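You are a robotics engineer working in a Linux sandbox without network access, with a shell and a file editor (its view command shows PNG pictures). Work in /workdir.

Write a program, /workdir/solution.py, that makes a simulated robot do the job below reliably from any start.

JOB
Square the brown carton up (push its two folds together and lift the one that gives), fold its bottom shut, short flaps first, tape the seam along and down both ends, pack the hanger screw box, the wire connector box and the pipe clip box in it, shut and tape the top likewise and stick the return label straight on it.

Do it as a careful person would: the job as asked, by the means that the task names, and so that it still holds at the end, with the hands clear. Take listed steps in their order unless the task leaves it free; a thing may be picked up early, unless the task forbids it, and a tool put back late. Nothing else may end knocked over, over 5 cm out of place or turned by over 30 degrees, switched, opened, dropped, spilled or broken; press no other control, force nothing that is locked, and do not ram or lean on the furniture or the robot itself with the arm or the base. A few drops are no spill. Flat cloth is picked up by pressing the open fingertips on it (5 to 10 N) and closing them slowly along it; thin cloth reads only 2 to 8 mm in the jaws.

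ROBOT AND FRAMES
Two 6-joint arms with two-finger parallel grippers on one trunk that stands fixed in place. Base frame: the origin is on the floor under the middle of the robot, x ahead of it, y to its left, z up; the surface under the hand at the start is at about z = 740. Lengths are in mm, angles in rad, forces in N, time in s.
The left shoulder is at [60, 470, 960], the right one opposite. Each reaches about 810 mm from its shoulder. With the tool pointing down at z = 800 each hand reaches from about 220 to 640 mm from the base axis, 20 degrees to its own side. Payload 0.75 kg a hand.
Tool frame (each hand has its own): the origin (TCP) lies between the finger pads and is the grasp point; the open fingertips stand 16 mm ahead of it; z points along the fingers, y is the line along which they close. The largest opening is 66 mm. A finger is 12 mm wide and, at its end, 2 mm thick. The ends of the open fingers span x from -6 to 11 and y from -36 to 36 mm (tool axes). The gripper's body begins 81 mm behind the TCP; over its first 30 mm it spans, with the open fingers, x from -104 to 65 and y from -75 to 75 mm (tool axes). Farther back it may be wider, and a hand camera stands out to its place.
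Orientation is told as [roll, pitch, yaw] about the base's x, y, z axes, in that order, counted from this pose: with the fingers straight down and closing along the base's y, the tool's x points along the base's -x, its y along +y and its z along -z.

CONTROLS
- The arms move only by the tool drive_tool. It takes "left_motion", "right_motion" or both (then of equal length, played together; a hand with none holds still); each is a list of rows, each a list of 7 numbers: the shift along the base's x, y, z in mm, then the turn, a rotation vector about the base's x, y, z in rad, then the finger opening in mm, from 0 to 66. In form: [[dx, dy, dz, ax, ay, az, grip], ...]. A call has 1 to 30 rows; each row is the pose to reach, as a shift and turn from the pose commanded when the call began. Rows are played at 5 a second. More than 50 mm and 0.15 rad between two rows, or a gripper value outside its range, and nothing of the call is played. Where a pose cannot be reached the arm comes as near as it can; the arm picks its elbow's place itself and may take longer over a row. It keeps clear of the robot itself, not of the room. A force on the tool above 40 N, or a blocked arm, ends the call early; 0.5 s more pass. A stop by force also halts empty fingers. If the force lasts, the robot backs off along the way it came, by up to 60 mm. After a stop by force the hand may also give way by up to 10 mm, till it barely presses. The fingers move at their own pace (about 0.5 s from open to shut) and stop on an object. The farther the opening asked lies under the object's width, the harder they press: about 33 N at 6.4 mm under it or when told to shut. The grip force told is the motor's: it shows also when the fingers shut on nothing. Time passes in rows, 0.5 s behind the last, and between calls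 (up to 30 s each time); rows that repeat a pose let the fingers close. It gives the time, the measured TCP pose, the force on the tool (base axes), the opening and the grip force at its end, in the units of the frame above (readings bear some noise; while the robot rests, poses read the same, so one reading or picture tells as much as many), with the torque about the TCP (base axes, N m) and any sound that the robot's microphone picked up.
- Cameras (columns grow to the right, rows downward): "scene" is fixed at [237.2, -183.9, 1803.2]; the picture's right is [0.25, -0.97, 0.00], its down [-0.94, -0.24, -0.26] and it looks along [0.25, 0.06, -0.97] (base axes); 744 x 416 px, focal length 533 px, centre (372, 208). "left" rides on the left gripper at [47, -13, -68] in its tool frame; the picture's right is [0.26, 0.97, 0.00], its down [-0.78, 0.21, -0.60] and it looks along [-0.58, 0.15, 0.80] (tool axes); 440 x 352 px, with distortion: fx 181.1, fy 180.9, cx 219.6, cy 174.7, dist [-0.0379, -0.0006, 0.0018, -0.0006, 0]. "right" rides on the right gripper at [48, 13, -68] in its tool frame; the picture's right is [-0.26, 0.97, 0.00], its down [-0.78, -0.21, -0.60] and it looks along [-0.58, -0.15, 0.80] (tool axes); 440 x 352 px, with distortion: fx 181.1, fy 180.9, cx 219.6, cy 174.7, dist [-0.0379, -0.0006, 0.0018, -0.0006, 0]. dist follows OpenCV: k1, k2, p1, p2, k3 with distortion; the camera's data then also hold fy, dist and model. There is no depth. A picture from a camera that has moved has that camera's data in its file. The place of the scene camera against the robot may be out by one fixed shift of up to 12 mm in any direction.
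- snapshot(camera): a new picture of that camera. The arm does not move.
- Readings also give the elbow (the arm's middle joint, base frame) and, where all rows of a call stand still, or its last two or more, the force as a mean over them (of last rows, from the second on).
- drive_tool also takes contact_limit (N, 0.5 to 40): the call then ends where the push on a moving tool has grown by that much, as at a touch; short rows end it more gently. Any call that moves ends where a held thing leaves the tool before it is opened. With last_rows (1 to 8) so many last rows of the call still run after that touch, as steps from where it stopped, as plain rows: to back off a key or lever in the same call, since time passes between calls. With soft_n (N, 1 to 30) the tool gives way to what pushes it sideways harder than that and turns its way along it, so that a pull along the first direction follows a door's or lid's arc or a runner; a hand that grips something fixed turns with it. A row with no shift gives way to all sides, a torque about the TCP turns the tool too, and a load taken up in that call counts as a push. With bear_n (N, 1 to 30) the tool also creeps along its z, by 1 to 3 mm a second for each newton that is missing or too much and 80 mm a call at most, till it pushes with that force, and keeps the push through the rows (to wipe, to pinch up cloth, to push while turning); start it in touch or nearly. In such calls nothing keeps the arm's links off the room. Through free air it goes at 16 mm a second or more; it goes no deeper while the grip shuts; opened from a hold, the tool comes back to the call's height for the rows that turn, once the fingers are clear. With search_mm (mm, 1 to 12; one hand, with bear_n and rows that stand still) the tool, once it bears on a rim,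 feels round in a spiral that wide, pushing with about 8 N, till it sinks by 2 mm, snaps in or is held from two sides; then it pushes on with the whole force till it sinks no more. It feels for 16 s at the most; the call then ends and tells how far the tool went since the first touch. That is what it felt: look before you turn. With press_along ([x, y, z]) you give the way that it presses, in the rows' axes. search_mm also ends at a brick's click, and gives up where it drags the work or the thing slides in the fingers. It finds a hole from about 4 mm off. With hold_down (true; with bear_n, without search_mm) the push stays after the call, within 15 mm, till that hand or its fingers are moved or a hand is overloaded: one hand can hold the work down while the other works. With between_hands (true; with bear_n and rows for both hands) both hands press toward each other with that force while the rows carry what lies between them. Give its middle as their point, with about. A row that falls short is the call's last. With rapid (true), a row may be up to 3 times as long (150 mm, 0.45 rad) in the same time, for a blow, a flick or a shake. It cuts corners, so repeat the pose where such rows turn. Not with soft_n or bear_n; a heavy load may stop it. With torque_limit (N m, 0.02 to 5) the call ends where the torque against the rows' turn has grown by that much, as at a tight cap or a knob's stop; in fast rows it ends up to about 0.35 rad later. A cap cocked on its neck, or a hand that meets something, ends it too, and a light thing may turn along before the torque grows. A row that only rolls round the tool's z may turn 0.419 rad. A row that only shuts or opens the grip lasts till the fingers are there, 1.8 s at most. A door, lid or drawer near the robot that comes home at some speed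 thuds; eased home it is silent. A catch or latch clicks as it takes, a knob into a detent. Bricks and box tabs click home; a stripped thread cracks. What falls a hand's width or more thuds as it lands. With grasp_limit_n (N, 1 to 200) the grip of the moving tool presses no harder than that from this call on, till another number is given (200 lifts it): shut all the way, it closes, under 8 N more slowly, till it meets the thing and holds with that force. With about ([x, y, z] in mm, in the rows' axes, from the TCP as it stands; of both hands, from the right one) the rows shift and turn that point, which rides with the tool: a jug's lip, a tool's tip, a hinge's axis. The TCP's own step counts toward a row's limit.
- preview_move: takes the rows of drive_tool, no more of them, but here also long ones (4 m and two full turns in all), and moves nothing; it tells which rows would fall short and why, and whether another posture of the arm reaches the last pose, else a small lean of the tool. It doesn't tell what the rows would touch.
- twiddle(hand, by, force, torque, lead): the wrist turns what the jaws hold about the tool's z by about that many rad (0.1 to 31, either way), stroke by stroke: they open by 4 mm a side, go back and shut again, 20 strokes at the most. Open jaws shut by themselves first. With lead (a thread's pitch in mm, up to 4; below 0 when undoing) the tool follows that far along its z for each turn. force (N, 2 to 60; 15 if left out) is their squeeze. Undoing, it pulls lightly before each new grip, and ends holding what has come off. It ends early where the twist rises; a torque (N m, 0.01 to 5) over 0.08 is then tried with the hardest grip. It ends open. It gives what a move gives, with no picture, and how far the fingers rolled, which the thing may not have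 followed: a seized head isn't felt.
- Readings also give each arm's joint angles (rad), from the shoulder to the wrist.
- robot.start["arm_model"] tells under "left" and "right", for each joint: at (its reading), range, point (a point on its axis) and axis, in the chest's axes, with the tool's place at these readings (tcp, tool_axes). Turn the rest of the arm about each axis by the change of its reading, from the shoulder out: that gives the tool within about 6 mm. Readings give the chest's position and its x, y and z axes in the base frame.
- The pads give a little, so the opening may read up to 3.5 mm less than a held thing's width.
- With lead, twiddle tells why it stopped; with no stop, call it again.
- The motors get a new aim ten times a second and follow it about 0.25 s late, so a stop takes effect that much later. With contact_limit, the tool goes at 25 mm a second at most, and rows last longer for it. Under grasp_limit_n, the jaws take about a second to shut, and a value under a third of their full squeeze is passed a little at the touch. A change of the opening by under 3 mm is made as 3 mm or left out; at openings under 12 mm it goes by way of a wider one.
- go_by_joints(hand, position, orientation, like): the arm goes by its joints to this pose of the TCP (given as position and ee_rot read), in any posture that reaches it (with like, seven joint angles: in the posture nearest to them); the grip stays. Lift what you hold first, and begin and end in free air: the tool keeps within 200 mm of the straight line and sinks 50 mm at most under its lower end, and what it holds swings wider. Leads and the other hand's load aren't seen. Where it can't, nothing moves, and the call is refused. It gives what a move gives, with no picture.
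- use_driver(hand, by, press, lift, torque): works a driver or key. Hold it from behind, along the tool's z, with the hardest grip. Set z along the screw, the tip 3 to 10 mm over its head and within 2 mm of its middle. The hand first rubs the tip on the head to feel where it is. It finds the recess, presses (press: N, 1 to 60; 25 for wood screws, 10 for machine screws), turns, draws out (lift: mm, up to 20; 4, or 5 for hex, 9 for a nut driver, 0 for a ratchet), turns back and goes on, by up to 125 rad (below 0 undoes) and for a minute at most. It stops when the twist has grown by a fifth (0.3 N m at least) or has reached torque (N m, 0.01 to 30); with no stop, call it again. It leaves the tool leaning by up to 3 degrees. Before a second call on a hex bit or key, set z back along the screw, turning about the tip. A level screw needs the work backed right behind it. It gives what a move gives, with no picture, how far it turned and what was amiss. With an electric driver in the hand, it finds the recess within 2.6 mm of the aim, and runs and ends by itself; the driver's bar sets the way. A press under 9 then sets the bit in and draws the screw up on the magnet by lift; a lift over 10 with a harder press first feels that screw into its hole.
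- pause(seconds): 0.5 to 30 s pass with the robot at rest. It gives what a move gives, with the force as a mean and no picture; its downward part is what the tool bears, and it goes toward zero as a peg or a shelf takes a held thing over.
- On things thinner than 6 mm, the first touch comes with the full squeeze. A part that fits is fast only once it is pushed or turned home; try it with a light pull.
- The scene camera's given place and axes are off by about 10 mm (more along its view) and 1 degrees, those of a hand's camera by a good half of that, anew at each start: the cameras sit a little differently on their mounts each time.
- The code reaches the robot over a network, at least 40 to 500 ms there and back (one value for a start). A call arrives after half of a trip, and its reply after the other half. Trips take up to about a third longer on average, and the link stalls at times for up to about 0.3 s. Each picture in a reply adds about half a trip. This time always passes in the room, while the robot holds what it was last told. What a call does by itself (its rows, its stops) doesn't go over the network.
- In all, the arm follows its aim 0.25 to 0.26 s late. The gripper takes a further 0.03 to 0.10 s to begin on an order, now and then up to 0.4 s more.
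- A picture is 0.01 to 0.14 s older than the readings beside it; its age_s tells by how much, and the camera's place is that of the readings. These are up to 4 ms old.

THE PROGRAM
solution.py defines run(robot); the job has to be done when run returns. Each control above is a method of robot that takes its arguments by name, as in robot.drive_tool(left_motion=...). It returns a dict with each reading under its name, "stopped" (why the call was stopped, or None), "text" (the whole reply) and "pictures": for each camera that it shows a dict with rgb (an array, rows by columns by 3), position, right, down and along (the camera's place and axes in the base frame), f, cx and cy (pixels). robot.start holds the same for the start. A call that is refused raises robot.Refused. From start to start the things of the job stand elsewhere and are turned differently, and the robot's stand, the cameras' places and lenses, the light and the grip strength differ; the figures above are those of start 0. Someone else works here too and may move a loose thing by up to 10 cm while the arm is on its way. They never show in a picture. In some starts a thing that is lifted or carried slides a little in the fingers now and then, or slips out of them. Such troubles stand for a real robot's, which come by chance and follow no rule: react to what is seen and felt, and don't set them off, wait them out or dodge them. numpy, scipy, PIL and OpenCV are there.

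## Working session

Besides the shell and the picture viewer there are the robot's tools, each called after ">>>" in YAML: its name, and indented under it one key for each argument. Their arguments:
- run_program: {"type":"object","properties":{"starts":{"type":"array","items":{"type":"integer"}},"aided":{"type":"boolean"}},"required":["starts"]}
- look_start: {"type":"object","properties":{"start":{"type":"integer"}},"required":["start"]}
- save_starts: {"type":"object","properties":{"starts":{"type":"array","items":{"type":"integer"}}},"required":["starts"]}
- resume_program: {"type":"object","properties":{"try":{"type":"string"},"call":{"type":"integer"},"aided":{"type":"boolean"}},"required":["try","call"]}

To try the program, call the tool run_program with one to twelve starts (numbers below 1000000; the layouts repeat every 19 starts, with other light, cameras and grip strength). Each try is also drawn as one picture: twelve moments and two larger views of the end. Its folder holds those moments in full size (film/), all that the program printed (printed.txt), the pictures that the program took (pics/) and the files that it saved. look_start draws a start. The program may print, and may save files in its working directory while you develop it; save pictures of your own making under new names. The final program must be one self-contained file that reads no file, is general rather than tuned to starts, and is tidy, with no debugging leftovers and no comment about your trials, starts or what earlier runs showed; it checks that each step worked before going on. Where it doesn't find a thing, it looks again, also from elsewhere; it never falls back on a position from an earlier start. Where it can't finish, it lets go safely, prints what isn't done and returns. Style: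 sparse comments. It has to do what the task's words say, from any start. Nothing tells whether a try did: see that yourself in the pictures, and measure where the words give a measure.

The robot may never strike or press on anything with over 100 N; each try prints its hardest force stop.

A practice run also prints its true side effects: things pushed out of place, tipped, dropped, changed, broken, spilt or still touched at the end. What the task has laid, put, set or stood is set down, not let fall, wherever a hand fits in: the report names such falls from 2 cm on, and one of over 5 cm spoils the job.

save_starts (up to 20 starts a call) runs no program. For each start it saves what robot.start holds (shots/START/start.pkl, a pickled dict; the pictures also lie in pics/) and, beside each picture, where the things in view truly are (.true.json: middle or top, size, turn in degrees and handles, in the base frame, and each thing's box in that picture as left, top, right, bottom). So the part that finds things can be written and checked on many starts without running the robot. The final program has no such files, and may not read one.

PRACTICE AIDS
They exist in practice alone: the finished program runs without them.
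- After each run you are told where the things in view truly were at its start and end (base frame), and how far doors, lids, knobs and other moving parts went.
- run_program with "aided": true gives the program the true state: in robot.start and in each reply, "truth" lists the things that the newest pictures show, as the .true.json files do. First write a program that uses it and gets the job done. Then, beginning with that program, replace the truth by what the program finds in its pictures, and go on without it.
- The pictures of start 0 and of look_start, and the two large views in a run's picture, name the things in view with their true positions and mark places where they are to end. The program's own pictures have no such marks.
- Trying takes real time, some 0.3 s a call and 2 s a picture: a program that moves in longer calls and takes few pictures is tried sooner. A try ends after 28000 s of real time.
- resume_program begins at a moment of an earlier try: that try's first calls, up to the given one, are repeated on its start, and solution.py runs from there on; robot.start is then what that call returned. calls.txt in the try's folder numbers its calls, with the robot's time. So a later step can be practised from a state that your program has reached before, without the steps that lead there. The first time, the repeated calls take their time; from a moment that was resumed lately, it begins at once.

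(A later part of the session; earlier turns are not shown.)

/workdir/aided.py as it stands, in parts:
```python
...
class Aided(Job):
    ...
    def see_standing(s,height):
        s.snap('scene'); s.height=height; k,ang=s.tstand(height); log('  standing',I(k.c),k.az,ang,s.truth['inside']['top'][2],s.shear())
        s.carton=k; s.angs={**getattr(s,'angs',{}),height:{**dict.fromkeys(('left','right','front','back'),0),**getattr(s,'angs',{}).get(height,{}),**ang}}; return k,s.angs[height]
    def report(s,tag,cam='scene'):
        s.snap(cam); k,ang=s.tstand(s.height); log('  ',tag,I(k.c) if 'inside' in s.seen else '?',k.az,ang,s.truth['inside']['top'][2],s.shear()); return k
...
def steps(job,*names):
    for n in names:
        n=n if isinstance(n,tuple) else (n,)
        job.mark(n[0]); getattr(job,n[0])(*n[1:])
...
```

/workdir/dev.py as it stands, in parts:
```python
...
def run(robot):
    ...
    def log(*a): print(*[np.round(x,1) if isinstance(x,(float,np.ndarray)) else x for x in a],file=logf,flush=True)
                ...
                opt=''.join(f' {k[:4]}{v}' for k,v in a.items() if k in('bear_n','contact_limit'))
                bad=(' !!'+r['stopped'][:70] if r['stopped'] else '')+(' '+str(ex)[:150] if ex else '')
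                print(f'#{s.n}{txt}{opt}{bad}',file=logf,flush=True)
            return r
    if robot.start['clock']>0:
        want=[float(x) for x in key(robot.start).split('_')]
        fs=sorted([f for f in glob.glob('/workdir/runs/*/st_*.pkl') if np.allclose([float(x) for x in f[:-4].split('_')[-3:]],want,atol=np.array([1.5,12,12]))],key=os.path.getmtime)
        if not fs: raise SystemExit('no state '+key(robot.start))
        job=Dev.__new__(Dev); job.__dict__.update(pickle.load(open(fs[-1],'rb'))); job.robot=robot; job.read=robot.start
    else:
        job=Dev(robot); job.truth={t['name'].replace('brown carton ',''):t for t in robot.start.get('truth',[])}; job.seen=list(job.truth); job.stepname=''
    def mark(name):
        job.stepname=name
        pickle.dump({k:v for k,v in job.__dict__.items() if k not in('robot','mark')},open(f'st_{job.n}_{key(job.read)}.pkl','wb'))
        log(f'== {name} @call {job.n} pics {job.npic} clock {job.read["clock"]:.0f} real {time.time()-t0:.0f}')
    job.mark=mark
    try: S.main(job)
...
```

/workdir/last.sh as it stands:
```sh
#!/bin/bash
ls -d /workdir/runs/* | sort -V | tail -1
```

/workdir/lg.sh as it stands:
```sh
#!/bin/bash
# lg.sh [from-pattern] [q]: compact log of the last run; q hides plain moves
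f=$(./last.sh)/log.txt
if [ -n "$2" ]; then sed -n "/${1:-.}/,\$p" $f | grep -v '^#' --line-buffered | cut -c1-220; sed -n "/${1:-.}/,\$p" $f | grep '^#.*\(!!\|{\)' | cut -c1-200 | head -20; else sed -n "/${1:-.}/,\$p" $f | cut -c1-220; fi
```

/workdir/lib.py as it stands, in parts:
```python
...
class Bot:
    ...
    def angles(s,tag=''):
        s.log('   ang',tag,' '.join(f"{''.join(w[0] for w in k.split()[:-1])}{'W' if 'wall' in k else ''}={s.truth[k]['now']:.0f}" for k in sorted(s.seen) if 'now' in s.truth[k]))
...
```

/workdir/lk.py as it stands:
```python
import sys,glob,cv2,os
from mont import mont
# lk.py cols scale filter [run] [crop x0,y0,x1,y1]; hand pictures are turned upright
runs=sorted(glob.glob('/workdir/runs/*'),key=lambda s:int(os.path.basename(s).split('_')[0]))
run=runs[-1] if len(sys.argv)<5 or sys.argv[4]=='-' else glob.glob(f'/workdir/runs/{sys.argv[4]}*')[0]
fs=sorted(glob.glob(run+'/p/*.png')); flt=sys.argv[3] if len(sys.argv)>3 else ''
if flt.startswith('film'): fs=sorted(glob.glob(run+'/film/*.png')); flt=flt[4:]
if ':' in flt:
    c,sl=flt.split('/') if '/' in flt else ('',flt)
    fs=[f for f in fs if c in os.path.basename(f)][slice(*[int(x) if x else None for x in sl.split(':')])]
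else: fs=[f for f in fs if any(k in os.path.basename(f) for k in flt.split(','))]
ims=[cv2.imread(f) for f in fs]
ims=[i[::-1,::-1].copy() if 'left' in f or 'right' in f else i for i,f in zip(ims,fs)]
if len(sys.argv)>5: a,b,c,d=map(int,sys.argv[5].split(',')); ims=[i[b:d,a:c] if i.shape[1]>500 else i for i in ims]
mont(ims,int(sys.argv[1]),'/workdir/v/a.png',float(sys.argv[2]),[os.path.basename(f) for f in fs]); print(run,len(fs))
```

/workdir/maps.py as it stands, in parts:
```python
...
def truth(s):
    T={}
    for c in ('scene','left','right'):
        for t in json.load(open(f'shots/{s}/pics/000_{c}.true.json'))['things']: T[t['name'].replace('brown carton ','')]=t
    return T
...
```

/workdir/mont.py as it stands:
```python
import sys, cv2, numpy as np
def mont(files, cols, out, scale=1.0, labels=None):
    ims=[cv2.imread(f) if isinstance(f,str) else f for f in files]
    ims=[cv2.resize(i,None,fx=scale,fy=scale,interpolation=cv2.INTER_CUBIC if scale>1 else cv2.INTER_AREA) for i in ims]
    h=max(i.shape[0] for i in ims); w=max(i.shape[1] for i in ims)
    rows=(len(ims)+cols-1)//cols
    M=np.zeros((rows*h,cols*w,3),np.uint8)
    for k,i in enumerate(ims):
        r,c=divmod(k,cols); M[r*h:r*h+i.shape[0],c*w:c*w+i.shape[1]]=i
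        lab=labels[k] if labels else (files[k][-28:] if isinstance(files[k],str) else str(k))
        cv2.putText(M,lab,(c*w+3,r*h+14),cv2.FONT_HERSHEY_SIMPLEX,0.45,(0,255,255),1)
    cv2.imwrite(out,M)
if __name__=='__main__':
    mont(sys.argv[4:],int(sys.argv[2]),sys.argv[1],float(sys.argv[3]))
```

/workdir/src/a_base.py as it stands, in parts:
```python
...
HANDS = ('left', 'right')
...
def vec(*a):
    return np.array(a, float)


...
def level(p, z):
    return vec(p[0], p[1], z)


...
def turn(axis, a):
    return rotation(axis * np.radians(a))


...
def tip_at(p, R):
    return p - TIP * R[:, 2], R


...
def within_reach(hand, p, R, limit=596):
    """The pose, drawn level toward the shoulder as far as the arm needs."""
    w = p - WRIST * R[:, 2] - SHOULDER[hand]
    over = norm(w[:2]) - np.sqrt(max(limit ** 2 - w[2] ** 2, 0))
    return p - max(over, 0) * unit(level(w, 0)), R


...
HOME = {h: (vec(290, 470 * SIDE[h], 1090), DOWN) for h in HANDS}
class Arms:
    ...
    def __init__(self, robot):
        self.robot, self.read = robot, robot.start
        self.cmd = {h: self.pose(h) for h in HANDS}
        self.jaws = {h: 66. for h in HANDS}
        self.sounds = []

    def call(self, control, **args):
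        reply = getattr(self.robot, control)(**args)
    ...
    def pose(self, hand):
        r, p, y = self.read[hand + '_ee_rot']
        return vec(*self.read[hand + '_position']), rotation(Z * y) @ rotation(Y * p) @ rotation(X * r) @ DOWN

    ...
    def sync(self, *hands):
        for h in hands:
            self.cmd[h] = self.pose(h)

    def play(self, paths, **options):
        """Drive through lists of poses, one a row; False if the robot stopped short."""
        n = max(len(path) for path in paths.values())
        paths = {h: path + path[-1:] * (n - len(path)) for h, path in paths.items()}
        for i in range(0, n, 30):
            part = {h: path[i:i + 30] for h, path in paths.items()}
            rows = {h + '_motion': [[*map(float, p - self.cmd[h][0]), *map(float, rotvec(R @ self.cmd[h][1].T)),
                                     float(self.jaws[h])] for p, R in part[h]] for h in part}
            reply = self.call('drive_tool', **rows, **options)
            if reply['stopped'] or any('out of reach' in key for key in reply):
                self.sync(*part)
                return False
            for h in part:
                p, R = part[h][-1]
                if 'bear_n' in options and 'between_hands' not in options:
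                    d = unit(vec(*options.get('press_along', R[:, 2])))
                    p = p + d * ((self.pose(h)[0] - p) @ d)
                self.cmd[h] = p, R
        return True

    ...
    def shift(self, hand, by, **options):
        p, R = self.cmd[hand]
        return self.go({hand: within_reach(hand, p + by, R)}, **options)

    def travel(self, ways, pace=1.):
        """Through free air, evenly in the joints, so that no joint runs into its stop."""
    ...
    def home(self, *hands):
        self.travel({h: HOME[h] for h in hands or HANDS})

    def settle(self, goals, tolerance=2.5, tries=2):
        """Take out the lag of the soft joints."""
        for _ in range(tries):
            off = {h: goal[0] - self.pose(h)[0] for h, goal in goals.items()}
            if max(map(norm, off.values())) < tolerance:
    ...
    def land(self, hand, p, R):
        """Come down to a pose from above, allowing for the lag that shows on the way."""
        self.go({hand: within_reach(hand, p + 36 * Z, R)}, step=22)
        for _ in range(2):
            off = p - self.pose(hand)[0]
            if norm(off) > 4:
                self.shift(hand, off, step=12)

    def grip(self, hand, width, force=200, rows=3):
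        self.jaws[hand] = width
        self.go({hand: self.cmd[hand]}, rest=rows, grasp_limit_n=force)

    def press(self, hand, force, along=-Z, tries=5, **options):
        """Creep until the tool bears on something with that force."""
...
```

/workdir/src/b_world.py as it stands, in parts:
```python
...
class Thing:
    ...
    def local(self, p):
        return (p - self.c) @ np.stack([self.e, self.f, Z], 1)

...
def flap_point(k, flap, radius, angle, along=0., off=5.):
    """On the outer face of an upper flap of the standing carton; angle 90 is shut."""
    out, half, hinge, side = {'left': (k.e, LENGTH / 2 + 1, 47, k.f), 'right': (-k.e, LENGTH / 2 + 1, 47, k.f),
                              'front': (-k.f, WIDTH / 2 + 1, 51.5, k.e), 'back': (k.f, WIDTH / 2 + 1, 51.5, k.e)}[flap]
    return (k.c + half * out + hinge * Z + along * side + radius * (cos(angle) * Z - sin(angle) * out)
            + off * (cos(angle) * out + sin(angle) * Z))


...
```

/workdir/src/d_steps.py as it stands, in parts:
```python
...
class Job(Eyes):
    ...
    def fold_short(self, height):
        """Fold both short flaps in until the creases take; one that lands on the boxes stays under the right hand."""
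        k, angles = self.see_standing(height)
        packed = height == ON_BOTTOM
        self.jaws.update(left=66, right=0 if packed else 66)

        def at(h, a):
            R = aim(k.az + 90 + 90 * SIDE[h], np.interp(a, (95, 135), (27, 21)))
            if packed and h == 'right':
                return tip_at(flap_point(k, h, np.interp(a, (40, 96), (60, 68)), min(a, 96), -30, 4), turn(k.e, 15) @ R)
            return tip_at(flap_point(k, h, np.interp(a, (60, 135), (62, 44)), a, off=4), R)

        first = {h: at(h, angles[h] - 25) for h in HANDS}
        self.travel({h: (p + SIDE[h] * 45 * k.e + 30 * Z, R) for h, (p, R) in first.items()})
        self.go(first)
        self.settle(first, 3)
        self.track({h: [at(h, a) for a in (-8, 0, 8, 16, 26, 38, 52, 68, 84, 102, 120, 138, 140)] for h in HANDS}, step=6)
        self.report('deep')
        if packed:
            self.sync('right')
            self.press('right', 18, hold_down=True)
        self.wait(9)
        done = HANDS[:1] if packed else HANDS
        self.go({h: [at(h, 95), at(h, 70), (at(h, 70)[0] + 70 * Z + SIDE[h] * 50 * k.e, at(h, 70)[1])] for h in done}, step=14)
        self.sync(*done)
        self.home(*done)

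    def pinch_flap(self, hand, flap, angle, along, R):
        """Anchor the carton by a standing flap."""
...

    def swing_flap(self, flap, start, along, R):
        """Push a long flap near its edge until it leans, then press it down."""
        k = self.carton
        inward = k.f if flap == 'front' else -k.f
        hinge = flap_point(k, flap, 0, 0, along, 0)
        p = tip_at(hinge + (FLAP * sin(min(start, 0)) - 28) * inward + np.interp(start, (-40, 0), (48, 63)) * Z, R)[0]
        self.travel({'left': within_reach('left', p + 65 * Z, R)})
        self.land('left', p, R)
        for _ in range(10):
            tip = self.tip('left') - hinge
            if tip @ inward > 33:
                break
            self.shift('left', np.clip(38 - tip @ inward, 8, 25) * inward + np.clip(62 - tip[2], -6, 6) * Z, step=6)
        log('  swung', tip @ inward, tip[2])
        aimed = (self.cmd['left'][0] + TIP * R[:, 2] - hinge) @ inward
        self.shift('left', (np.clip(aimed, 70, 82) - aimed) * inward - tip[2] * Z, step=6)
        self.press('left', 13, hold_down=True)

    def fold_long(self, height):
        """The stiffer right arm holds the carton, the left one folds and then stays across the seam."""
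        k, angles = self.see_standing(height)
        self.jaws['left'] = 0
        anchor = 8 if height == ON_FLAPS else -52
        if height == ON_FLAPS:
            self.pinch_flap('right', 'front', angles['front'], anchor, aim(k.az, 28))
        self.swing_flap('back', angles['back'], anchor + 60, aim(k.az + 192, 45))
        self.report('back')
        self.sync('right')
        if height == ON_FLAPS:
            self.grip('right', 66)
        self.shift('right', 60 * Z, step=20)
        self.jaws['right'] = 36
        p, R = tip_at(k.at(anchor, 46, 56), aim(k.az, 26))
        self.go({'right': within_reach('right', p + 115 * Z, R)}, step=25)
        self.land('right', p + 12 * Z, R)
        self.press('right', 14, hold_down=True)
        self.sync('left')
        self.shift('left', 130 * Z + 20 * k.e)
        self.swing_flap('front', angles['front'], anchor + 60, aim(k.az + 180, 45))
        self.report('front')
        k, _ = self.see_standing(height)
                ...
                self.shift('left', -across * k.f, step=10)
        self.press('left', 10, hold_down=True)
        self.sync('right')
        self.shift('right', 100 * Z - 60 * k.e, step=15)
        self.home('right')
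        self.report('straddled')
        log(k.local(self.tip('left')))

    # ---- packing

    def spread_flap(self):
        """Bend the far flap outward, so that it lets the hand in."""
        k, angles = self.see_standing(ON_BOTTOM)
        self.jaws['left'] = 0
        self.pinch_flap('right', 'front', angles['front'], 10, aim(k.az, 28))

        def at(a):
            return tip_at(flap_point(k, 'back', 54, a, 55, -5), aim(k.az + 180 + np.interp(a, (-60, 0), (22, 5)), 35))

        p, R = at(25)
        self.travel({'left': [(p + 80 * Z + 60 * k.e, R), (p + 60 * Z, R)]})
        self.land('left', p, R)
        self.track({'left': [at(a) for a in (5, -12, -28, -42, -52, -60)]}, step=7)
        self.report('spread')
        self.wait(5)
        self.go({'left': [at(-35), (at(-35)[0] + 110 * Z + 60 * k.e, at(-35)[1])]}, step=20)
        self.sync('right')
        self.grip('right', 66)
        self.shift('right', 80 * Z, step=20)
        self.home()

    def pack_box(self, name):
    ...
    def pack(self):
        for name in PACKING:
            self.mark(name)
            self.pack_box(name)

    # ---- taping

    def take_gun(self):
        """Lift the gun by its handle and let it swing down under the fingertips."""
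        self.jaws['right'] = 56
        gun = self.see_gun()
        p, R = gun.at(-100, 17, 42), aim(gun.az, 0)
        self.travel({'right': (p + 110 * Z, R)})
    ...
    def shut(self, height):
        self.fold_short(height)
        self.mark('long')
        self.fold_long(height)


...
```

```bash
cd /workdir && python - <<'E'
s=open('src/a_base.py').read()
s=s.replace("""        self.sounds = []

    def call""","""        self.sounds, self.unsure = [], set()

    def call""")
s=s.replace("""        for h in hands:
            self.cmd[h] = self.pose(h)
""","""        for h in hands:
            self.cmd[h] = self.pose(h)
            self.unsure.add(h)
""")
s=s.replace("""                    p = p + d * ((self.pose(h)[0] - p) @ d)
""","""                    p = p + d * ((self.pose(h)[0] - p) @ d)
                    self.unsure.add(h)
""")
s=s.replace("""        self.travel({h: HOME[h] for h in hands or HANDS})
""","""        self.travel({h: HOME[h] for h in hands or HANDS})
        for h in self.unsure & set(hands or HANDS):
            self.call('go_by_joints', hand=h, position=list(HOME[h][0]), orientation=[0, 0, 0])
            self.cmd[h] = HOME[h]
            self.unsure.remove(h)
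""")
open('src/a_base.py','w').write(s)
s=open('dev.py').read()
s=s.replace("job.robot=robot; job.read=robot.start","job.robot=robot; job.read=robot.start; job.__dict__.setdefault('unsure',set(S.HANDS))")
open('dev.py','w').write(s)
E
cat > cfg.py <<'E'
exec(open('/workdir/aided.py').read())
def main(job):
    job.edges=(300,464); job.home()
    job.see_standing(ON_BOTTOM); job.angs[ON_BOTTOM]['back']=-20; steps(job,'pack'); job.see_standing(ON_BOTTOM)
    for n in BOXES: log(n,job.carton.local(vec(*job.truth[n]['centre'])),job.truth[n]['yaw'])
    job.mark('shut'); job.shut(ON_BOTTOM)
E
```

```text
(no output)
```

>>> resume_program:
  try: "084_start5"
  call: 339
  aided: true

```text
start 5: the program ran to its end; ended at 576 s after 14 calls; force stops 0; side effects: none; picture: runs/088_start5/film.png
truly, at the start (base frame, mm): hanger screw box middle [398.0, 162.0, 760.0], turned 84.0 degrees; brown carton inside top [475.0, -165.0, 828.0], turned -90.0 degrees; wire connector box middle [503.0, 227.0, 760.0], turned -74.0 degrees; pipe clip box middle [512.0, 92.0, 758.0], turned 139.0 degrees; return label middle [620.0, 80.0, 815.0], turned -90.0 degrees; brown carton left bottom flap middle [430.0, -130.0, 749.0], turned to 0.0 degrees (shut 90.0, open 0.0); brown carton front bottom flap middle [426.0, -165.0, 742.0], turned to 0.0 degrees (shut 90.0, open 0.0); brown carton left wall middle [520.0, -130.0, 749.0], turned to 2.0 degrees (shut 90.0, open 0.0); brown carton back bottom flap middle [426.0, -335.0, 752.0], turned to 0.0 degrees (shut 90.0, open 0.0); brown carton back wall middle [520.0, -335.0, 752.0], turned to 178.0 degrees (shut 90.0, open 0.0); brown carton left top flap middle [610.0, -130.0, 749.0], turned to 0.0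 degrees (shut 90.0, open 0.0); brown carton front top flap middle [614.0, -165.0, 742.0], turned to 0.0 degrees (shut 90.0, open 0.0); label feeder middle [646.0, 80.0, 777.0], turned -90.0 degrees; brown carton back top flap middle [614.0, -335.0, 752.0], turned to 0.0 degrees (shut 90.0, open 0.0)
truly, at the end (base frame, mm): brown carton middle [501.0, 10.0, 792.0], turned -83.0 degrees; hanger screw box middle [407.0, 331.0, 760.0], turned 180.0 degrees; brown carton inside top [415.0, 0.0, 748.0], turned -83.0 degrees; wire connector box middle [489.0, 244.0, 760.0], turned -75.0 degrees; pipe clip box middle [543.0, 345.0, 758.0], turned 179.0 degrees; return label middle [620.0, 80.0, 815.0], turned -90.0 degrees; brown carton left wall middle [400.0, 124.0, 792.0], turned to 92.1 degrees (shut 90.0, open 0.0); brown carton left top flap middle [400.0, 123.0, 882.0], turned to 1.3 degrees (shut 90.0, open 0.0); brown carton left bottom flap middle [404.0, 81.0, 746.0], turned to 89.9 degrees (shut 90.0, open 0.0); label feeder middle [646.0, 80.0, 777.0], turned -90.0 degrees; brown carton front top flap middle [512.0, 12.0, 885.0], turned to -14.9 degrees (shut 90.0, open 0.0); brown carton front bottom flap middle [458.0, 5.0, 742.0], turned to 90.0 degrees (shut 90.0, open 0.0); brown carton back bottom flap middle [371.0, 1.0, 742.0], turned to 90.2 degrees (shut 90.0, open 0.0); brown carton back wall middle [328.0, -4.0, 792.0], turned to 87.9 degrees (shut 90.0, open 0.0); brown carton back top flap middle [327.0, -4.0, 886.0], turned to -1.1 degrees (shut 90.0, open 0.0); brown carton right bottom flap middle [426.0, -75.0, 746.0], turned to 89.9 degrees (shut 90.0, open 0.0)
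truly, parts that move: brown carton left bottom flap turns from 90 (shut) to 0 (open) degrees: 0 at the start, 0 to 89.9 on the way, 89.9 at the end; brown carton front bottom flap turns from 90 (shut) to 0 (open) degrees: 0 at the start, 0 to 90 on the way, 90 at the end; brown carton left wall turns from 90 (shut) to 0 (open) degrees: 2 at the start, 2 to 92.1 on the way, 92.1 at the end; brown carton back bottom flap turns from 90 (shut) to 0 (open) degrees: 0 at the start, 0 to 90.2 on the way, 90.2 at the end; brown carton back wall turns from 90 (shut) to 0 (open) degrees: 178 at the start, 87.9 to 178 on the way, 87.9 at the end; brown carton left top flap turns from 90 (shut) to 0 (open) degrees: 0 at the start, 0 to 1.3 on the way, 1.3 at the end; brown carton front top flap turns from 90 (shut) to 0 (open) degrees: 0 at the start, -14.9 to 0 on the way, -14.9 at the end; brown carton back top flap turns from 90 (shut) to 0 (open) degrees: 0 at the start, -1.1 to 0 on the way, -1.1 at the end
```

```bash
cd /workdir && ./lg.sh . q | grep -v '   at'; ./lg.sh '== long' | cut -c1-120 | head -50; python lk.py 3 0.9 scene/-6: - 150,20,560,340
```

```text
  standing (415,0,795) 97.0 {'left': 1.3, 'right': 0.9} 748.0 []
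== pack @call 347 pics 75 clock 562 real 3
== wire connector box @call 347 pics 75 clock 562 real 3
  standing (415,0,795) 97.0 {'left': 1.3, 'right': 0.9} 748.0 []
Traceback (most recent call last):
  File "/workdir/dev.py", line 55, in run
    try: S.main(job)
         ~~~~~~^^^^^
  File "cfg", line 4, in main
  File "<string>", line 52, in steps
  File "/workdir/src/d_steps.py", line 393, in pack
    self.pack_box(name)
    ~~~~~~~~~~~~~^^^^^^
  File "/workdir/src/d_steps.py", line 377, in pack_box
    self.travel({'left': [within_reach('left', level(self.cmd['left'][0], top + 30), self.cmd['left'][1]),
    ~~~~~~~~~~~^^^^^^^^^^^^^^^^^^^^^^^^^^^^^^^^^^^^^^^^^^^^^^^^^^^^^^^^^^^^^^^^^^^^^^^^^^^^^^^^^^^^^^^^^^^
  File "/workdir/src/a_base.py", line 223, in travel
    raise Failed('an arm was stopped on its way')
sol.Failed: an arm was stopped on its way

== end @call 357 pics 77 clock 576 real 19
#357 L(492,248,837) lag(-68,-240,158) F(-3,0,-1) g3 !!stopped in row 1 (left hand): the held thing left the tool; the comman
/workdir/runs/088_start5 2
```

View /workdir/v/a.png

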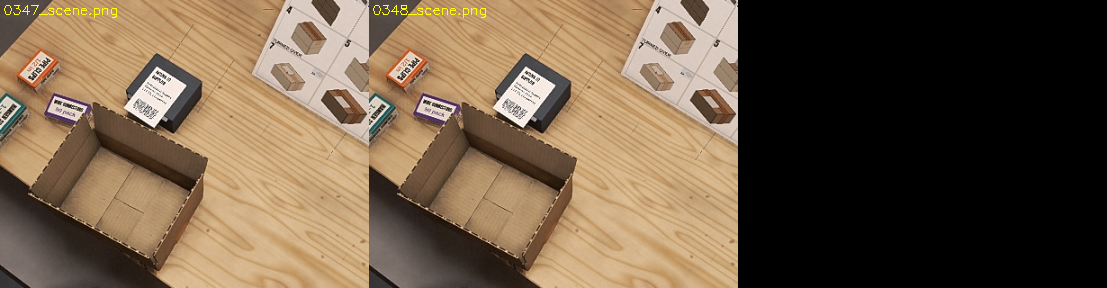

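```bash
cd /workdir && python - <<'E'
s=open('src/d_steps.py').read()
s=s.replace("""            self.mark(name)
            self.pack_box(name)
""","""            self.mark(name)
            for _ in range(4):
                try:
                    self.pack_box(name)
                    break
                except Failed:
                    self.grip('left', 66)
                    self.shift('left', 80 * Z)
                    self.home('left')
""")
open('src/d_steps.py','w').write(s)
E
```

```text
(no output)
```

>>> resume_program:
  try: "084_start5"
  call: 339
  aided: true

```text
start 5: the program ran to its end; ended at 762 s after 131 calls; force stops 1, the hardest at 42 N; side effects: rt carton front top is still touched; picture: runs/089_start5/film.png
truly, at the start (base frame, mm): hanger screw box middle [398.0, 162.0, 760.0], turned 84.0 degrees; brown carton inside top [475.0, -165.0, 828.0], turned -90.0 degrees; wire connector box middle [503.0, 227.0, 760.0], turned -74.0 degrees; pipe clip box middle [512.0, 92.0, 758.0], turned 139.0 degrees; return label middle [620.0, 80.0, 815.0], turned -90.0 degrees; brown carton left bottom flap middle [430.0, -130.0, 749.0], turned to 0.0 degrees (shut 90.0, open 0.0); brown carton front bottom flap middle [426.0, -165.0, 742.0], turned to 0.0 degrees (shut 90.0, open 0.0); brown carton left wall middle [520.0, -130.0, 749.0], turned to 2.0 degrees (shut 90.0, open 0.0); brown carton back bottom flap middle [426.0, -335.0, 752.0], turned to 0.0 degrees (shut 90.0, open 0.0); brown carton back wall middle [520.0, -335.0, 752.0], turned to 178.0 degrees (shut 90.0, open 0.0); brown carton left top flap middle [610.0, -130.0, 749.0], turned to 0.0 degrees (shut 90.0, open 0.0); brown carton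 front top flap middle [614.0, -165.0, 742.0], turned to 0.0 degrees (shut 90.0, open 0.0); label feeder middle [646.0, 80.0, 777.0], turned -90.0 degrees; brown carton back top flap middle [614.0, -335.0, 752.0], turned to 0.0 degrees (shut 90.0, open 0.0)
truly, at the end (base frame, mm): brown carton middle [442.0, 162.0, 792.0], turned -52.0 degrees; hanger screw box middle [406.0, 76.0, 807.0], turned 129.0 degrees; pipe clip box middle [370.0, 118.0, 764.0], turned 128.0 degrees; return label middle [620.0, 80.0, 815.0], turned -90.0 degrees; brown carton back top flap middle [301.0, 59.0, 886.0], turned to -1.4 degrees (shut 90.0, open 0.0); brown carton left top flap middle [322.0, 171.0, 841.0], turned to 87.2 degrees (shut 90.0, open 0.0); brown carton back wall middle [302.0, 59.0, 792.0], turned to 87.9 degrees (shut 90.0, open 0.0); brown carton right top flap middle [422.0, 50.0, 840.0], turned to 88.3 degrees (shut 90.0, open 0.0); brown carton front top flap middle [428.0, 151.0, 883.0], turned to 23.5 degrees (shut 90.0, open 0.0); brown carton back bottom flap middle [335.0, 86.0, 742.0], turned to 90.0 degrees (shut 90.0, open 0.0); brown carton left wall middle [296.0, 206.0, 792.0], turned to 92.1 degrees (shut 90.0, open 0.0); brown carton left bottom flap middle [322.0, 171.0, 745.0], turned to 89.7 degrees (shut 90.0, open 0.0); brown carton front bottom flap middle [408.0, 135.0, 742.0], turned to 90.0 degrees (shut 90.0, open 0.0); brown carton right wall middle [447.0, 15.0, 792.0], turned to 92.1 degrees (shut 90.0, open 0.0); label feeder middle [646.0, 80.0, 777.0], turned -90.0 degrees; red tape gun middle [549.0, -590.0, 769.0], turned 10.0 degrees
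truly, parts that move: brown carton left bottom flap turns from 90 (shut) to 0 (open) degrees: 0 at the start, 0 to 89.9 on the way, 89.7 at the end; brown carton front bottom flap turns from 90 (shut) to 0 (open) degrees: 0 at the start, 0 to 90.2 on the way, 90 at the end; brown carton left wall turns from 90 (shut) to 0 (open) degrees: 2 at the start, 2 to 92.1 on the way, 92.1 at the end; brown carton back bottom flap turns from 90 (shut) to 0 (open) degrees: 0 at the start, 0 to 90.2 on the way, 90 at the end; brown carton back wall turns from 90 (shut) to 0 (open) degrees: 178 at the start, 87.9 to 178 on the way, 87.9 at the end; brown carton left top flap turns from 90 (shut) to 0 (open) degrees: 0 at the start, 0 to 144.2 on the way, 87.2 at the end; brown carton front top flap turns from 90 (shut) to 0 (open) degrees: 0 at the start, -16.8 to 36.9 on the way, 23.5 at the end; brown carton back top flap turns from 90 (shut) to 0 (open) degrees: 0 at the start, -6.1 to 0 on the way, -1.4 at the end
```

```bash
cd /workdir && ./lg.sh . q | grep -v '   at'; ./lg.sh '== long' | cut -c1-120 | head -50; python lk.py 3 0.9 scene/-6: - 150,20,560,340
```

```text
  standing (415,0,795) 97.0 {'left': 1.3, 'right': 0.9} 748.0 []
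== pack @call 347 pics 75 clock 562 real 4
== wire connector box @call 347 pics 75 clock 562 real 4
  standing (415,0,795) 97.0 {'left': 1.3, 'right': 0.9} 748.0 []
== pipe clip box @call 367 pics 78 clock 592 real 46
  standing (415,0,795) 97.0 {'left': 1.3, 'right': 0.1} 748.0 []
== hanger screw box @call 388 pics 81 clock 625 real 89
  standing (416,-3,795) 97.0 {'left': 1.3, 'right': 0.1} 748.0 []
  standing (416,-3,795) 97.0 {'left': 1.3, 'right': 0.1} 748.0 []
hanger screw box [-45.    5.6  12. ] 98.0
wire connector box [-73.9   3.  -28. ] -85.0
pipe clip box [  9.7   3.2 -31. ] 97.0
== shut @call 408 pics 85 clock 654 real 129
  standing (416,-3,795) 97.0 {'left': 1.3, 'right': 0.1} 748.0 []
   deep (414,-5,795) 98.0 {'left': 140.4, 'right': 97.1, 'back': -14.9, 'front': -1.1} 748.0 [92.1]
== long @call 431 pics 87 clock 696 real 209
  standing (414,-5,795) 98.0 {'left': 94.0, 'right': 97.6, 'back': -14.9, 'front': -1.1} 748.0 [92.1]
  swung 25.5 69.8
   back (380,13,795) 116.0 {'left': 87.3, 'right': 95.8, 'back': 14.2, 'front': -4.5} 748.0 [92.1]
  swung 33.3 62.4
   front (377,23,795) 115.0 {'left': 87.2, 'right': 88.1, 'back': 17.1, 'front': -1.5} 748.0 [92.1]
  standing (377,23,795) 115.0 {'left': 87.2, 'right': 88.1, 'back': 17.1, 'front': -1.5} 748.0 [92.1]
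   straddled (374,108,795) 128.0 {'left': 87.2, 'right': 88.3, 'back': 23.5, 'front': -1.4} 748.0 [92.1]
[68.8  0.2 71. ]
== end @call 474 pics 92 clock 761 real 341
#442 L(489,58,926) lag(-96,-47,-39) F(-2,2,2) g0 !!stopped in row 3 (left hand): the arm was blocked (hand on something o
#447 L(457,71,930) lag(-48,-25,-98) F(4,-1,1) g0 !!stopped in row 7 (left hand): the force on the tool passed its limit a
#455 R(477,-58,882) lag(-22,-1,-26) F(1,1,2) g30 bear14 !!stopped in row 4 (right hand): the held thing left the tool; the comma
== long @call 431 pics 87 clock 696 real 209
  standing (414,-5,795) 98.0 {'left': 94.0, 'right': 97.6, 'back': -14.9, 'front': -1.1} 748.0 [92.1]
#433 L(540,34,968) lag(3,-1,13) F(-12,9,-1) g0
#434 L(542,32,945) lag(2,0,6) F(1,-1,4) g0
#435 L(548,34,924) lag(-3,-1,-3) F(3,-0,9) g0
#436 L(552,35,924) lag(-11,-4,-12) F(13,-6,13) g0
#437 L(530,32,928) lag(-14,-4,-20) F(11,-5,16) g0
#438 L(517,35,923) lag(-25,-11,-21) F(20,-11,14) g0
#439 L(507,43,923) lag(-41,-22,-24) F(24,-11,17) g0
#440 L(498,50,923) lag(-56,-33,-28) F(26,-9,18) g0
#441 L(490,55,923) lag(-72,-41,-32) F(31,-6,20) g0
#442 L(489,58,926) lag(-96,-47,-39) F(-2,2,2) g0 !!stopped in row 3 (left hand): the arm was blocked (hand on something 
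#443 L(480,60,926) lag(-16,-6,-7) F(14,-7,3) g0
#444 L(468,67,926) lag(-29,-16,-12) F(16,-5,5) g0
#445 L(458,70,926) lag(-40,-22,-18) F(16,-3,6) g0
#446 L(451,72,926) lag(-45,-26,-24) F(17,-1,8) g0
  swung 25.5 69.8
#447 L(457,71,930) lag(-48,-25,-98) F(4,-1,1) g0 !!stopped in row 7 (left hand): the force on the tool passed its limit 
#448 L(462,71,933) lag(-6,1,-3) F(-5,6,14) g0 bear13
   back (380,13,795) 116.0 {'left': 87.3, 'right': 95.8, 'back': 14.2, 'front': -4.5} 748.0 [92.1]
#450 R(367,-42,897) lag(1,2,15) F(0,0,-6) g0
#451 R(467,-56,981) lag(0,-1,-0) F(-15,-12,-4) g36
#452 R(472,-56,922) lag(-4,-1,-9) F(3,2,7) g36
#453 R(476,-57,890) lag(-12,-2,-21) F(9,6,12) g37
#454 R(475,-58,881) lag(-20,-0,-25) F(14,8,15) g37
#455 R(477,-58,882) lag(-22,-1,-26) F(1,1,2) g30 bear14 !!stopped in row 4 (right hand): the held thing left the tool; t
#456 L(448,86,1014) lag(-1,-8,35) F(0,-1,-6) g0
#457 L(301,11,969) lag(-4,-13,17) F(-4,6,1) g0
#458 L(302,8,943) lag(-5,-10,13) F(2,-1,4) g0
#459 L(304,1,922) lag(-12,-13,12) F(4,-1,6) g0
#460 L(297,-2,920) lag(-12,-13,12) F(4,-1,5) g0
#461 L(310,1,914) lag(-1,-12,19) F(-6,8,2) g0
#462 L(336,4,919) lag(-2,-12,20) F(-7,8,0) g0
#463 L(359,8,921) lag(-0,-12,19) F(-7,8,0) g0
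  swung 33.3 62.4
#464 L(394,3,883) lag(3,-2,-5) F(-14,13,22) g0
#465 L(395,3,883) lag(2,-2,-5) F(-10,7,15) g0 bear13
   front (377,23,795) 115.0 {'left': 87.2, 'right': 88.1, 'back': 17.1, 'front': -1.5} 748.0 [92.1]
  standing (377,23,795) 115.0 {'left': 87.2, 'right': 88.1, 'back': 17.1, 'front': -1.5} 748.0 [92.1]
#468 L(358,103,882) lag(-4,-4,15) F(7,-7,2) g66
#469 L(349,101,880) lag(-8,-7,17) F(8,-7,-0) g66
#470 L(347,96,878) lag(-5,-3,18) F(-3,1,12) g66 bear10
#471 R(501,-111,966) lag(2,-2,16) F(1,0,-6) g36
#472 R(294,-467,1098) lag(-4,-3,-8) F(7,0,5) g36
   straddled (374,108,795) 128.0 {'left': 87.2, 'right': 88.3, 'back': 23.5, 'front': -1.4} 748.0 [92.1]
[68.8  0.2 71. ]
== end @call 474 pics 92 clock 761 real 341
/workdir/runs/089_start5 6
```

View /workdir/v/a.png

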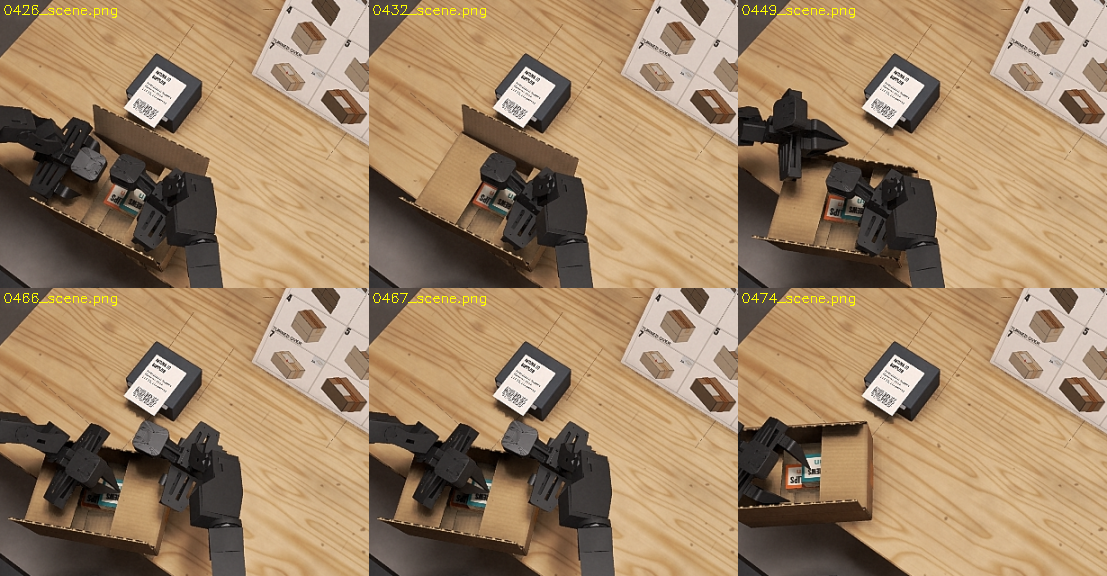

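```bash
cd /workdir && python - <<'E'
s=open('src/d_steps.py').read()
a=s.index("        def at(h, a):\n            R = aim(k.az + 90 + 90 * SIDE[h], np.interp(a, (95, 135)"); b=s.index("        first = {h: at(h, angles[h] - 25)")
s=s[:a]+'''        def at(h, a):
            if packed and h == 'right':
                R = turn(k.e, 19) @ aim(k.az, np.interp(a, (20, 80), (27, 10)))
                return tip_at(flap_point(k, h, np.interp(a, (40, 96), (60, 66)), min(a, 96), -32, 4), R)
            R = aim(k.az + 90 + 90 * SIDE[h], np.interp(a, (95, 135), (27, 21)))
            return tip_at(flap_point(k, h, np.interp(a, (60, 135), (62, 44)), a, off=4), R)

'''+s[b:]
s=s.replace("def swing_flap(self, flap, start, along, R):","def swing_flap(self, flap, start, R):").replace("hinge = flap_point(k, flap, 0, 0, along, 0)","hinge = flap_point(k, flap, 0, 0, 68, 0)")
s=s.replace("        anchor = 8 if height == ON_FLAPS else -52\n","").replace("angles['front'], anchor, aim","angles['front'], 10, aim").replace(" anchor + 60,","").replace("k.at(anchor, 46, 56)","k.at(8, 46, 56)")
open('src/d_steps.py','w').write(s)
E
grep -n '65[345]\.[0-9] s' runs/089_start5/calls.txt; ls runs/089_start5/st_408*
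cat > cfg.py <<'E'
exec(open('/workdir/aided.py').read())
def main(job):
    job.unsure=set(HANDS); job.home(); job.see_standing(ON_BOTTOM); assert job.truth['hanger screw box']['centre'][2]>790
    job.mark('shut'); job.shut(ON_BOTTOM)
E
```

```text
403:403 654.3 s drive_tool
404:404 654.4 s snapshot
405:405 654.6 s snapshot
runs/089_start5/st_408_654.3_293_289.pkl
```

>>> resume_program:
  try: "089_start5"
  call: 403
  aided: true

```text
start 5: the program ran to its end; ended at 763 s after 69 calls; force stops 1, the hardest at 40 N; side effects: rt carton left top is still touched; picture: runs/090_start5/film.png
truly, at the start (base frame, mm): hanger screw box middle [398.0, 162.0, 760.0], turned 84.0 degrees; brown carton inside top [475.0, -165.0, 828.0], turned -90.0 degrees; wire connector box middle [503.0, 227.0, 760.0], turned -74.0 degrees; pipe clip box middle [512.0, 92.0, 758.0], turned 139.0 degrees; return label middle [620.0, 80.0, 815.0], turned -90.0 degrees; brown carton left bottom flap middle [430.0, -130.0, 749.0], turned to 0.0 degrees (shut 90.0, open 0.0); brown carton front bottom flap middle [426.0, -165.0, 742.0], turned to 0.0 degrees (shut 90.0, open 0.0); brown carton left wall middle [520.0, -130.0, 749.0], turned to 2.0 degrees (shut 90.0, open 0.0); brown carton back bottom flap middle [426.0, -335.0, 752.0], turned to 0.0 degrees (shut 90.0, open 0.0); brown carton back wall middle [520.0, -335.0, 752.0], turned to 178.0 degrees (shut 90.0, open 0.0); brown carton left top flap middle [610.0, -130.0, 749.0], turned to 0.0 degrees (shut 90.0, open 0.0); brown carton front top flap middle [614.0, -165.0, 742.0], turned to 0.0 degrees (shut 90.0, open 0.0); label feeder middle [646.0, 80.0, 777.0], turned -90.0 degrees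; brown carton back top flap middle [614.0, -335.0, 752.0], turned to 0.0 degrees (shut 90.0, open 0.0)
truly, at the end (base frame, mm): brown carton middle [485.0, -29.0, 792.0], turned -62.0 degrees; hanger screw box middle [434.0, -107.0, 807.0], turned 119.0 degrees; brown carton inside top [408.0, -70.0, 748.0], turned -62.0 degrees; pipe clip box middle [405.0, -58.0, 764.0], turned 117.0 degrees; return label middle [620.0, 80.0, 815.0], turned -90.0 degrees; brown carton left top flap middle [368.0, 2.0, 841.0], turned to 88.1 degrees (shut 90.0, open 0.0); brown carton left bottom flap middle [368.0, 2.0, 745.0], turned to 89.7 degrees (shut 90.0, open 0.0); brown carton back top flap middle [328.0, -105.0, 886.0], turned to -1.1 degrees (shut 90.0, open 0.0); brown carton back wall middle [328.0, -105.0, 792.0], turned to 87.9 degrees (shut 90.0, open 0.0); brown carton front top flap middle [478.0, -33.0, 885.0], turned to 10.6 degrees (shut 90.0, open 0.0); brown carton back bottom flap middle [367.0, -84.0, 742.0], turned to 90.0 degrees (shut 90.0, open 0.0); brown carton front bottom flap middle [447.0, -49.0, 742.0], turned to 90.0 degrees (shut 90.0, open 0.0); brown carton right top flap middle [445.0, -135.0, 841.0], turned to 87.9 degrees (shut 90.0, open 0.0); brown carton right bottom flap middle [445.0, -135.0, 745.0], turned to 89.7 degrees (shut 90.0, open 0.0); brown carton right wall middle [464.0, -174.0, 792.0], turned to 92.1 degrees (shut 90.0, open 0.0); label feeder middle [646.0, 80.0, 777.0], turned -90.0 degrees
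truly, parts that move: brown carton left bottom flap turns from 90 (shut) to 0 (open) degrees: 0 at the start, 0 to 89.9 on the way, 89.7 at the end; brown carton front bottom flap turns from 90 (shut) to 0 (open) degrees: 0 at the start, 0 to 90.2 on the way, 90 at the end; brown carton left wall turns from 90 (shut) to 0 (open) degrees: 2 at the start, 2 to 92.1 on the way, 92.1 at the end; brown carton back bottom flap turns from 90 (shut) to 0 (open) degrees: 0 at the start, 0 to 90.2 on the way, 90 at the end; brown carton back wall turns from 90 (shut) to 0 (open) degrees: 178 at the start, 87.9 to 178 on the way, 87.9 at the end; brown carton left top flap turns from 90 (shut) to 0 (open) degrees: 0 at the start, 0 to 146.1 on the way, 88.1 at the end; brown carton front top flap turns from 90 (shut) to 0 (open) degrees: 0 at the start, -16.6 to 31.6 on the way, 10.6 at the end; brown carton back top flap turns from 90 (shut) to 0 (open) degrees: 0 at the start, -1.1 to 0 on the way, -1.1 at the end
```

```bash
cd /workdir && ./lg.sh . q | head -5; ./lg.sh '== long' | cut -c1-120 | head -50; python lk.py 3 0.9 scene/-6: - 150,20,560,340
```

```text
  standing (416,-3,795) 97.0 {'left': 1.3, 'right': 0.1} 748.0 []
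== shut @call 412 pics 86 clock 657 real 3
  standing (416,-3,795) 97.0 {'left': 1.3, 'right': 0.1} 748.0 []
   deep (414,-6,795) 98.0 {'left': 132.2, 'right': 97.3, 'back': -14.9, 'front': -1.1} 748.0 [92.1]
== long @call 436 pics 88 clock 698 real 87
== long @call 436 pics 88 clock 698 real 87
  standing (414,-6,795) 98.0 {'left': 88.3, 'right': 96.9, 'back': -14.9, 'front': -1.1} 748.0 [92.1]
#438 L(532,93,969) lag(3,-2,11) F(-10,6,-0) g0
#439 L(534,91,947) lag(1,-0,4) F(1,-1,3) g0
#440 L(540,92,924) lag(-3,-2,-4) F(3,-1,10) g0
#441 L(543,94,923) lag(-11,-4,-12) F(11,-4,14) g0
#442 L(523,91,927) lag(-16,-5,-20) F(11,-4,18) g0
#443 L(506,92,926) lag(-23,-10,-24) F(13,-3,21) g0
#444 L(472,87,904) lag(-14,-9,-8) F(4,0,6) g0
#445 L(440,85,885) lag(-7,-10,16) F(12,-5,-4) g0
  swung 45.3 27.0
#446 L(425,80,874) lag(-9,-7,1) F(4,1,4) g0
#447 L(427,78,868) lag(-10,-5,6) F(-1,6,14) g0 bear13
#448 L(427,78,868) lag(-10,-5,0) F(-0,6,15) g0 bear13
   back (401,-33,795) 135.0 {'left': 88.2, 'right': 88.0, 'back': 14.0, 'front': -1.1} 748.0 [92.1]
#450 R(396,-63,897) lag(0,1,14) F(-0,1,-6) g0
#451 R(460,0,980) lag(-2,-0,1) F(-16,-16,-5) g36
#452 R(461,1,902) lag(-2,0,11) F(19,17,0) g36
#453 R(461,1,887) lag(-4,1,2) F(15,12,3) g36
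#454 R(462,2,880) lag(-6,-0,-0) F(16,15,5) g36
#455 R(464,5,868) lag(-9,-3,12) F(10,7,17) g36 bear14
#456 R(464,5,868) lag(-9,-3,0) F(4,3,17) g36 bear14
#457 L(410,96,953) lag(12,4,21) F(1,0,-7) g0
#458 L(280,48,973) lag(8,8,13) F(6,-9,-1) g0
#459 L(280,50,954) lag(9,7,3) F(2,-1,5) g0
#460 L(288,56,921) lag(9,7,2) F(2,-0,4) g0
#461 L(310,62,914) lag(12,4,8) F(-7,6,1) g0
#462 L(335,66,920) lag(12,4,7) F(-7,6,-0) g0
#463 L(347,67,919) lag(20,6,8) F(-14,12,3) g0
#464 L(359,71,917) lag(17,3,11) F(-14,13,1) g0
  swung 41.5 59.1
#465 L(369,61,885) lag(17,15,-16) F(-14,13,27) g0
#466 L(368,61,884) lag(18,14,-15) F(-10,6,14) g0 bear13
   front (404,-32,795) 127.0 {'left': 88.2, 'right': 88.3, 'back': 22.8, 'front': -1.1} 748.0 [92.1]
  standing (404,-32,795) 127.0 {'left': 88.2, 'right': 88.3, 'back': 22.8, 'front': -1.1} 748.0 [92.1]
#469 L(367,49,885) lag(1,-10,14) F(-21,21,10) g64
#470 L(368,46,885) lag(-10,-16,13) F(-12,17,10) g64
#471 L(368,43,885) lag(-20,-20,13) F(-4,12,9) g65
#472 L(365,38,885) lag(-26,-22,14) F(1,8,7) g66
#473 L(362,35,884) lag(-23,-19,15) F(-5,13,13) g65 bear10
#474 R(478,-29,873) lag(51,-38,90) F(-4,-2,-0) g36 !!stopped in row 5 (right hand): the held thing left the tool; the co
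#475 R(294,-467,1100) lag(-4,-3,-10) F(8,1,4) g36
   straddled (408,-70,795) 118.0 {'left': 88.1, 'right': 87.9, 'back': 10.6, 'front': -1.1} 748.0 [92.1]
[ 70.4 -16.3  58.2]
== end @call 477 pics 93 clock 763 real 244
/workdir/runs/090_start5 6
```

View /workdir/v/a.png

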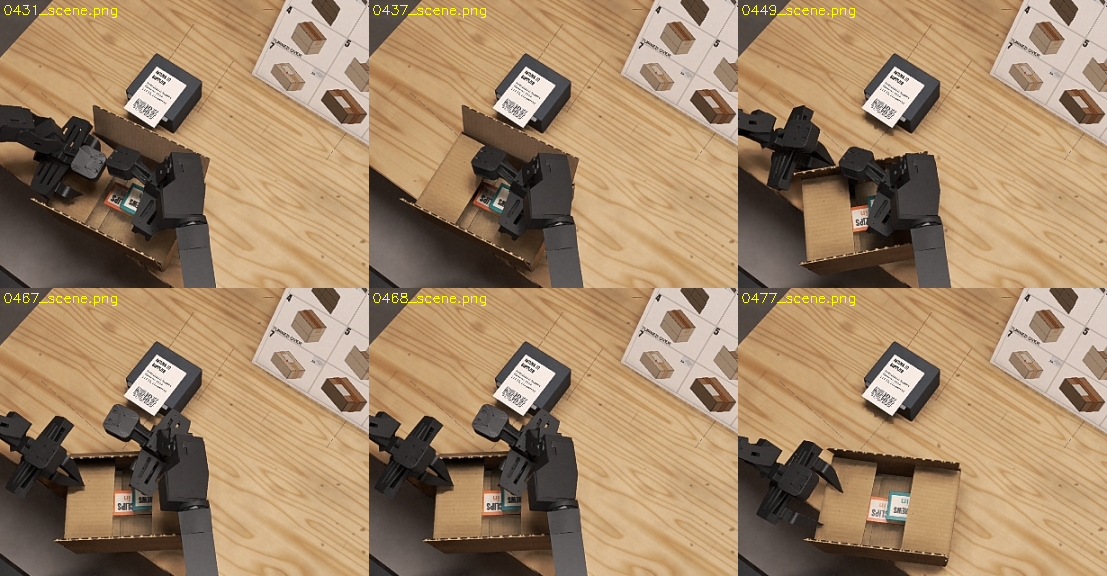

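```bash
cd /workdir && python - <<'E'
s=open('src/d_steps.py').read()
s=s.replace("""                R = turn(k.e, 19) @ aim(k.az, np.interp(a, (20, 80), (27, 10)))
                return tip_at(flap_point(k, h, np.interp(a, (40, 96), (60, 66)), min(a, 96), -32, 4), R)""",
"""                R = turn(k.e, -12) @ aim(k.az, np.interp(a, (20, 80), (27, 12)), 180)
                return tip_at(flap_point(k, h, np.interp(a, (40, 96), (60, 66)), min(a, 96), np.interp(a, (20, 70), (25, 42)), 4), R)""")
a=s.index("    def swing_flap("); b=s.index("    # ---- packing")
s=s[:a]+'''    def swing_flap(self, flap, start, along=68):
        """Push a long flap near its edge until it leans, then press it down."""
        k = self.carton
        inward = k.f if flap == 'front' else -k.f
        R = aim(k.az + (180 if flap == 'front' else 192), 45)
        hinge = flap_point(k, flap, 0, 0, along, 0)
        outside = np.interp(start, (-40, -15, 0), (90, 62, 28))
        p = tip_at(hinge - outside * inward + np.interp(start, (-40, -15, 0), (48, 56, 63)) * Z, R)[0]
        self.travel({'left': within_reach('left', p + 65 * Z, R)})
        self.land('left', p, R)
        for _ in range(10):
            tip = self.tip('left') - hinge
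            if tip @ inward > 33:
                break
            lag = self.cmd['left'][0][2] - self.pose('left')[0][2]
            self.shift('left', np.clip(38 - tip @ inward, 8, 25) * inward + np.clip(62 - tip[2], max(-6, -8 - lag), 6) * Z, step=6)
        log('  swung', tip @ inward, tip[2])
        self.report('swung')
        aimed = (self.cmd['left'][0] + TIP * R[:, 2] - hinge) @ inward
        self.shift('left', (np.clip(aimed, 70, 82) - aimed) * inward - tip[2] * Z + (68 - along) * k.e, step=6)
        self.press('left', 13, hold_down=True)

    def fold_long(self, height):
        """The stiffer right arm holds the carton, the left one folds and then stays across the seam."""
        k, angles = self.see_standing(height)
        self.jaws['left'] = 0
        if height == ON_FLAPS:
            side, last, roll = 1, 'front', 0
            self.pinch_flap('right', 'front', angles['front'], 10, aim(k.az, 28))
            self.swing_flap('back', angles['back'])
            self.sync('right')
            self.grip('right', 66)
        else:
            side, last, roll = -1, 'back', 180
            self.swing_flap('front', angles['front'], 15)
            self.sync('right')
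        self.report('first')
        self.shift('right', 60 * Z, step=20)
        self.jaws['right'] = 36
        p, R = tip_at(k.at(8, 46 * side, 56), aim(k.az, 26, roll))
        self.go({'right': within_reach('right', p + (115 if side > 0 else 70) * Z, R)}, step=25)
        self.land('right', p + 12 * Z, R)
        self.press('right', 14, hold_down=True)
        self.sync('left')
        self.shift('left', 130 * Z + 20 * k.e)
        self.swing_flap(last, angles[last])
        self.report('last')
        k, _ = self.see_standing(height)
        self.sync('left')
        self.jaws['left'] = 66
        self.shift('left', level(k.at(68, 8 * side) - self.tip('left'), 14), step=15, rest=3)
        for _ in range(3):
            across = k.local(self.tip('left'))[1]
            if abs(across) > 5:
                self.shift('left', -across * k.f, step=10)
        self.press('left', 10, hold_down=True)
        self.sync('right')
        self.shift('right', 100 * Z - 60 * k.e, step=15)
        self.home('right')
        self.report('straddled')
        log(k.local(self.tip('left')))

'''+s[b:]
open('src/d_steps.py','w').write(s)
E
```

```text
(no output)
```

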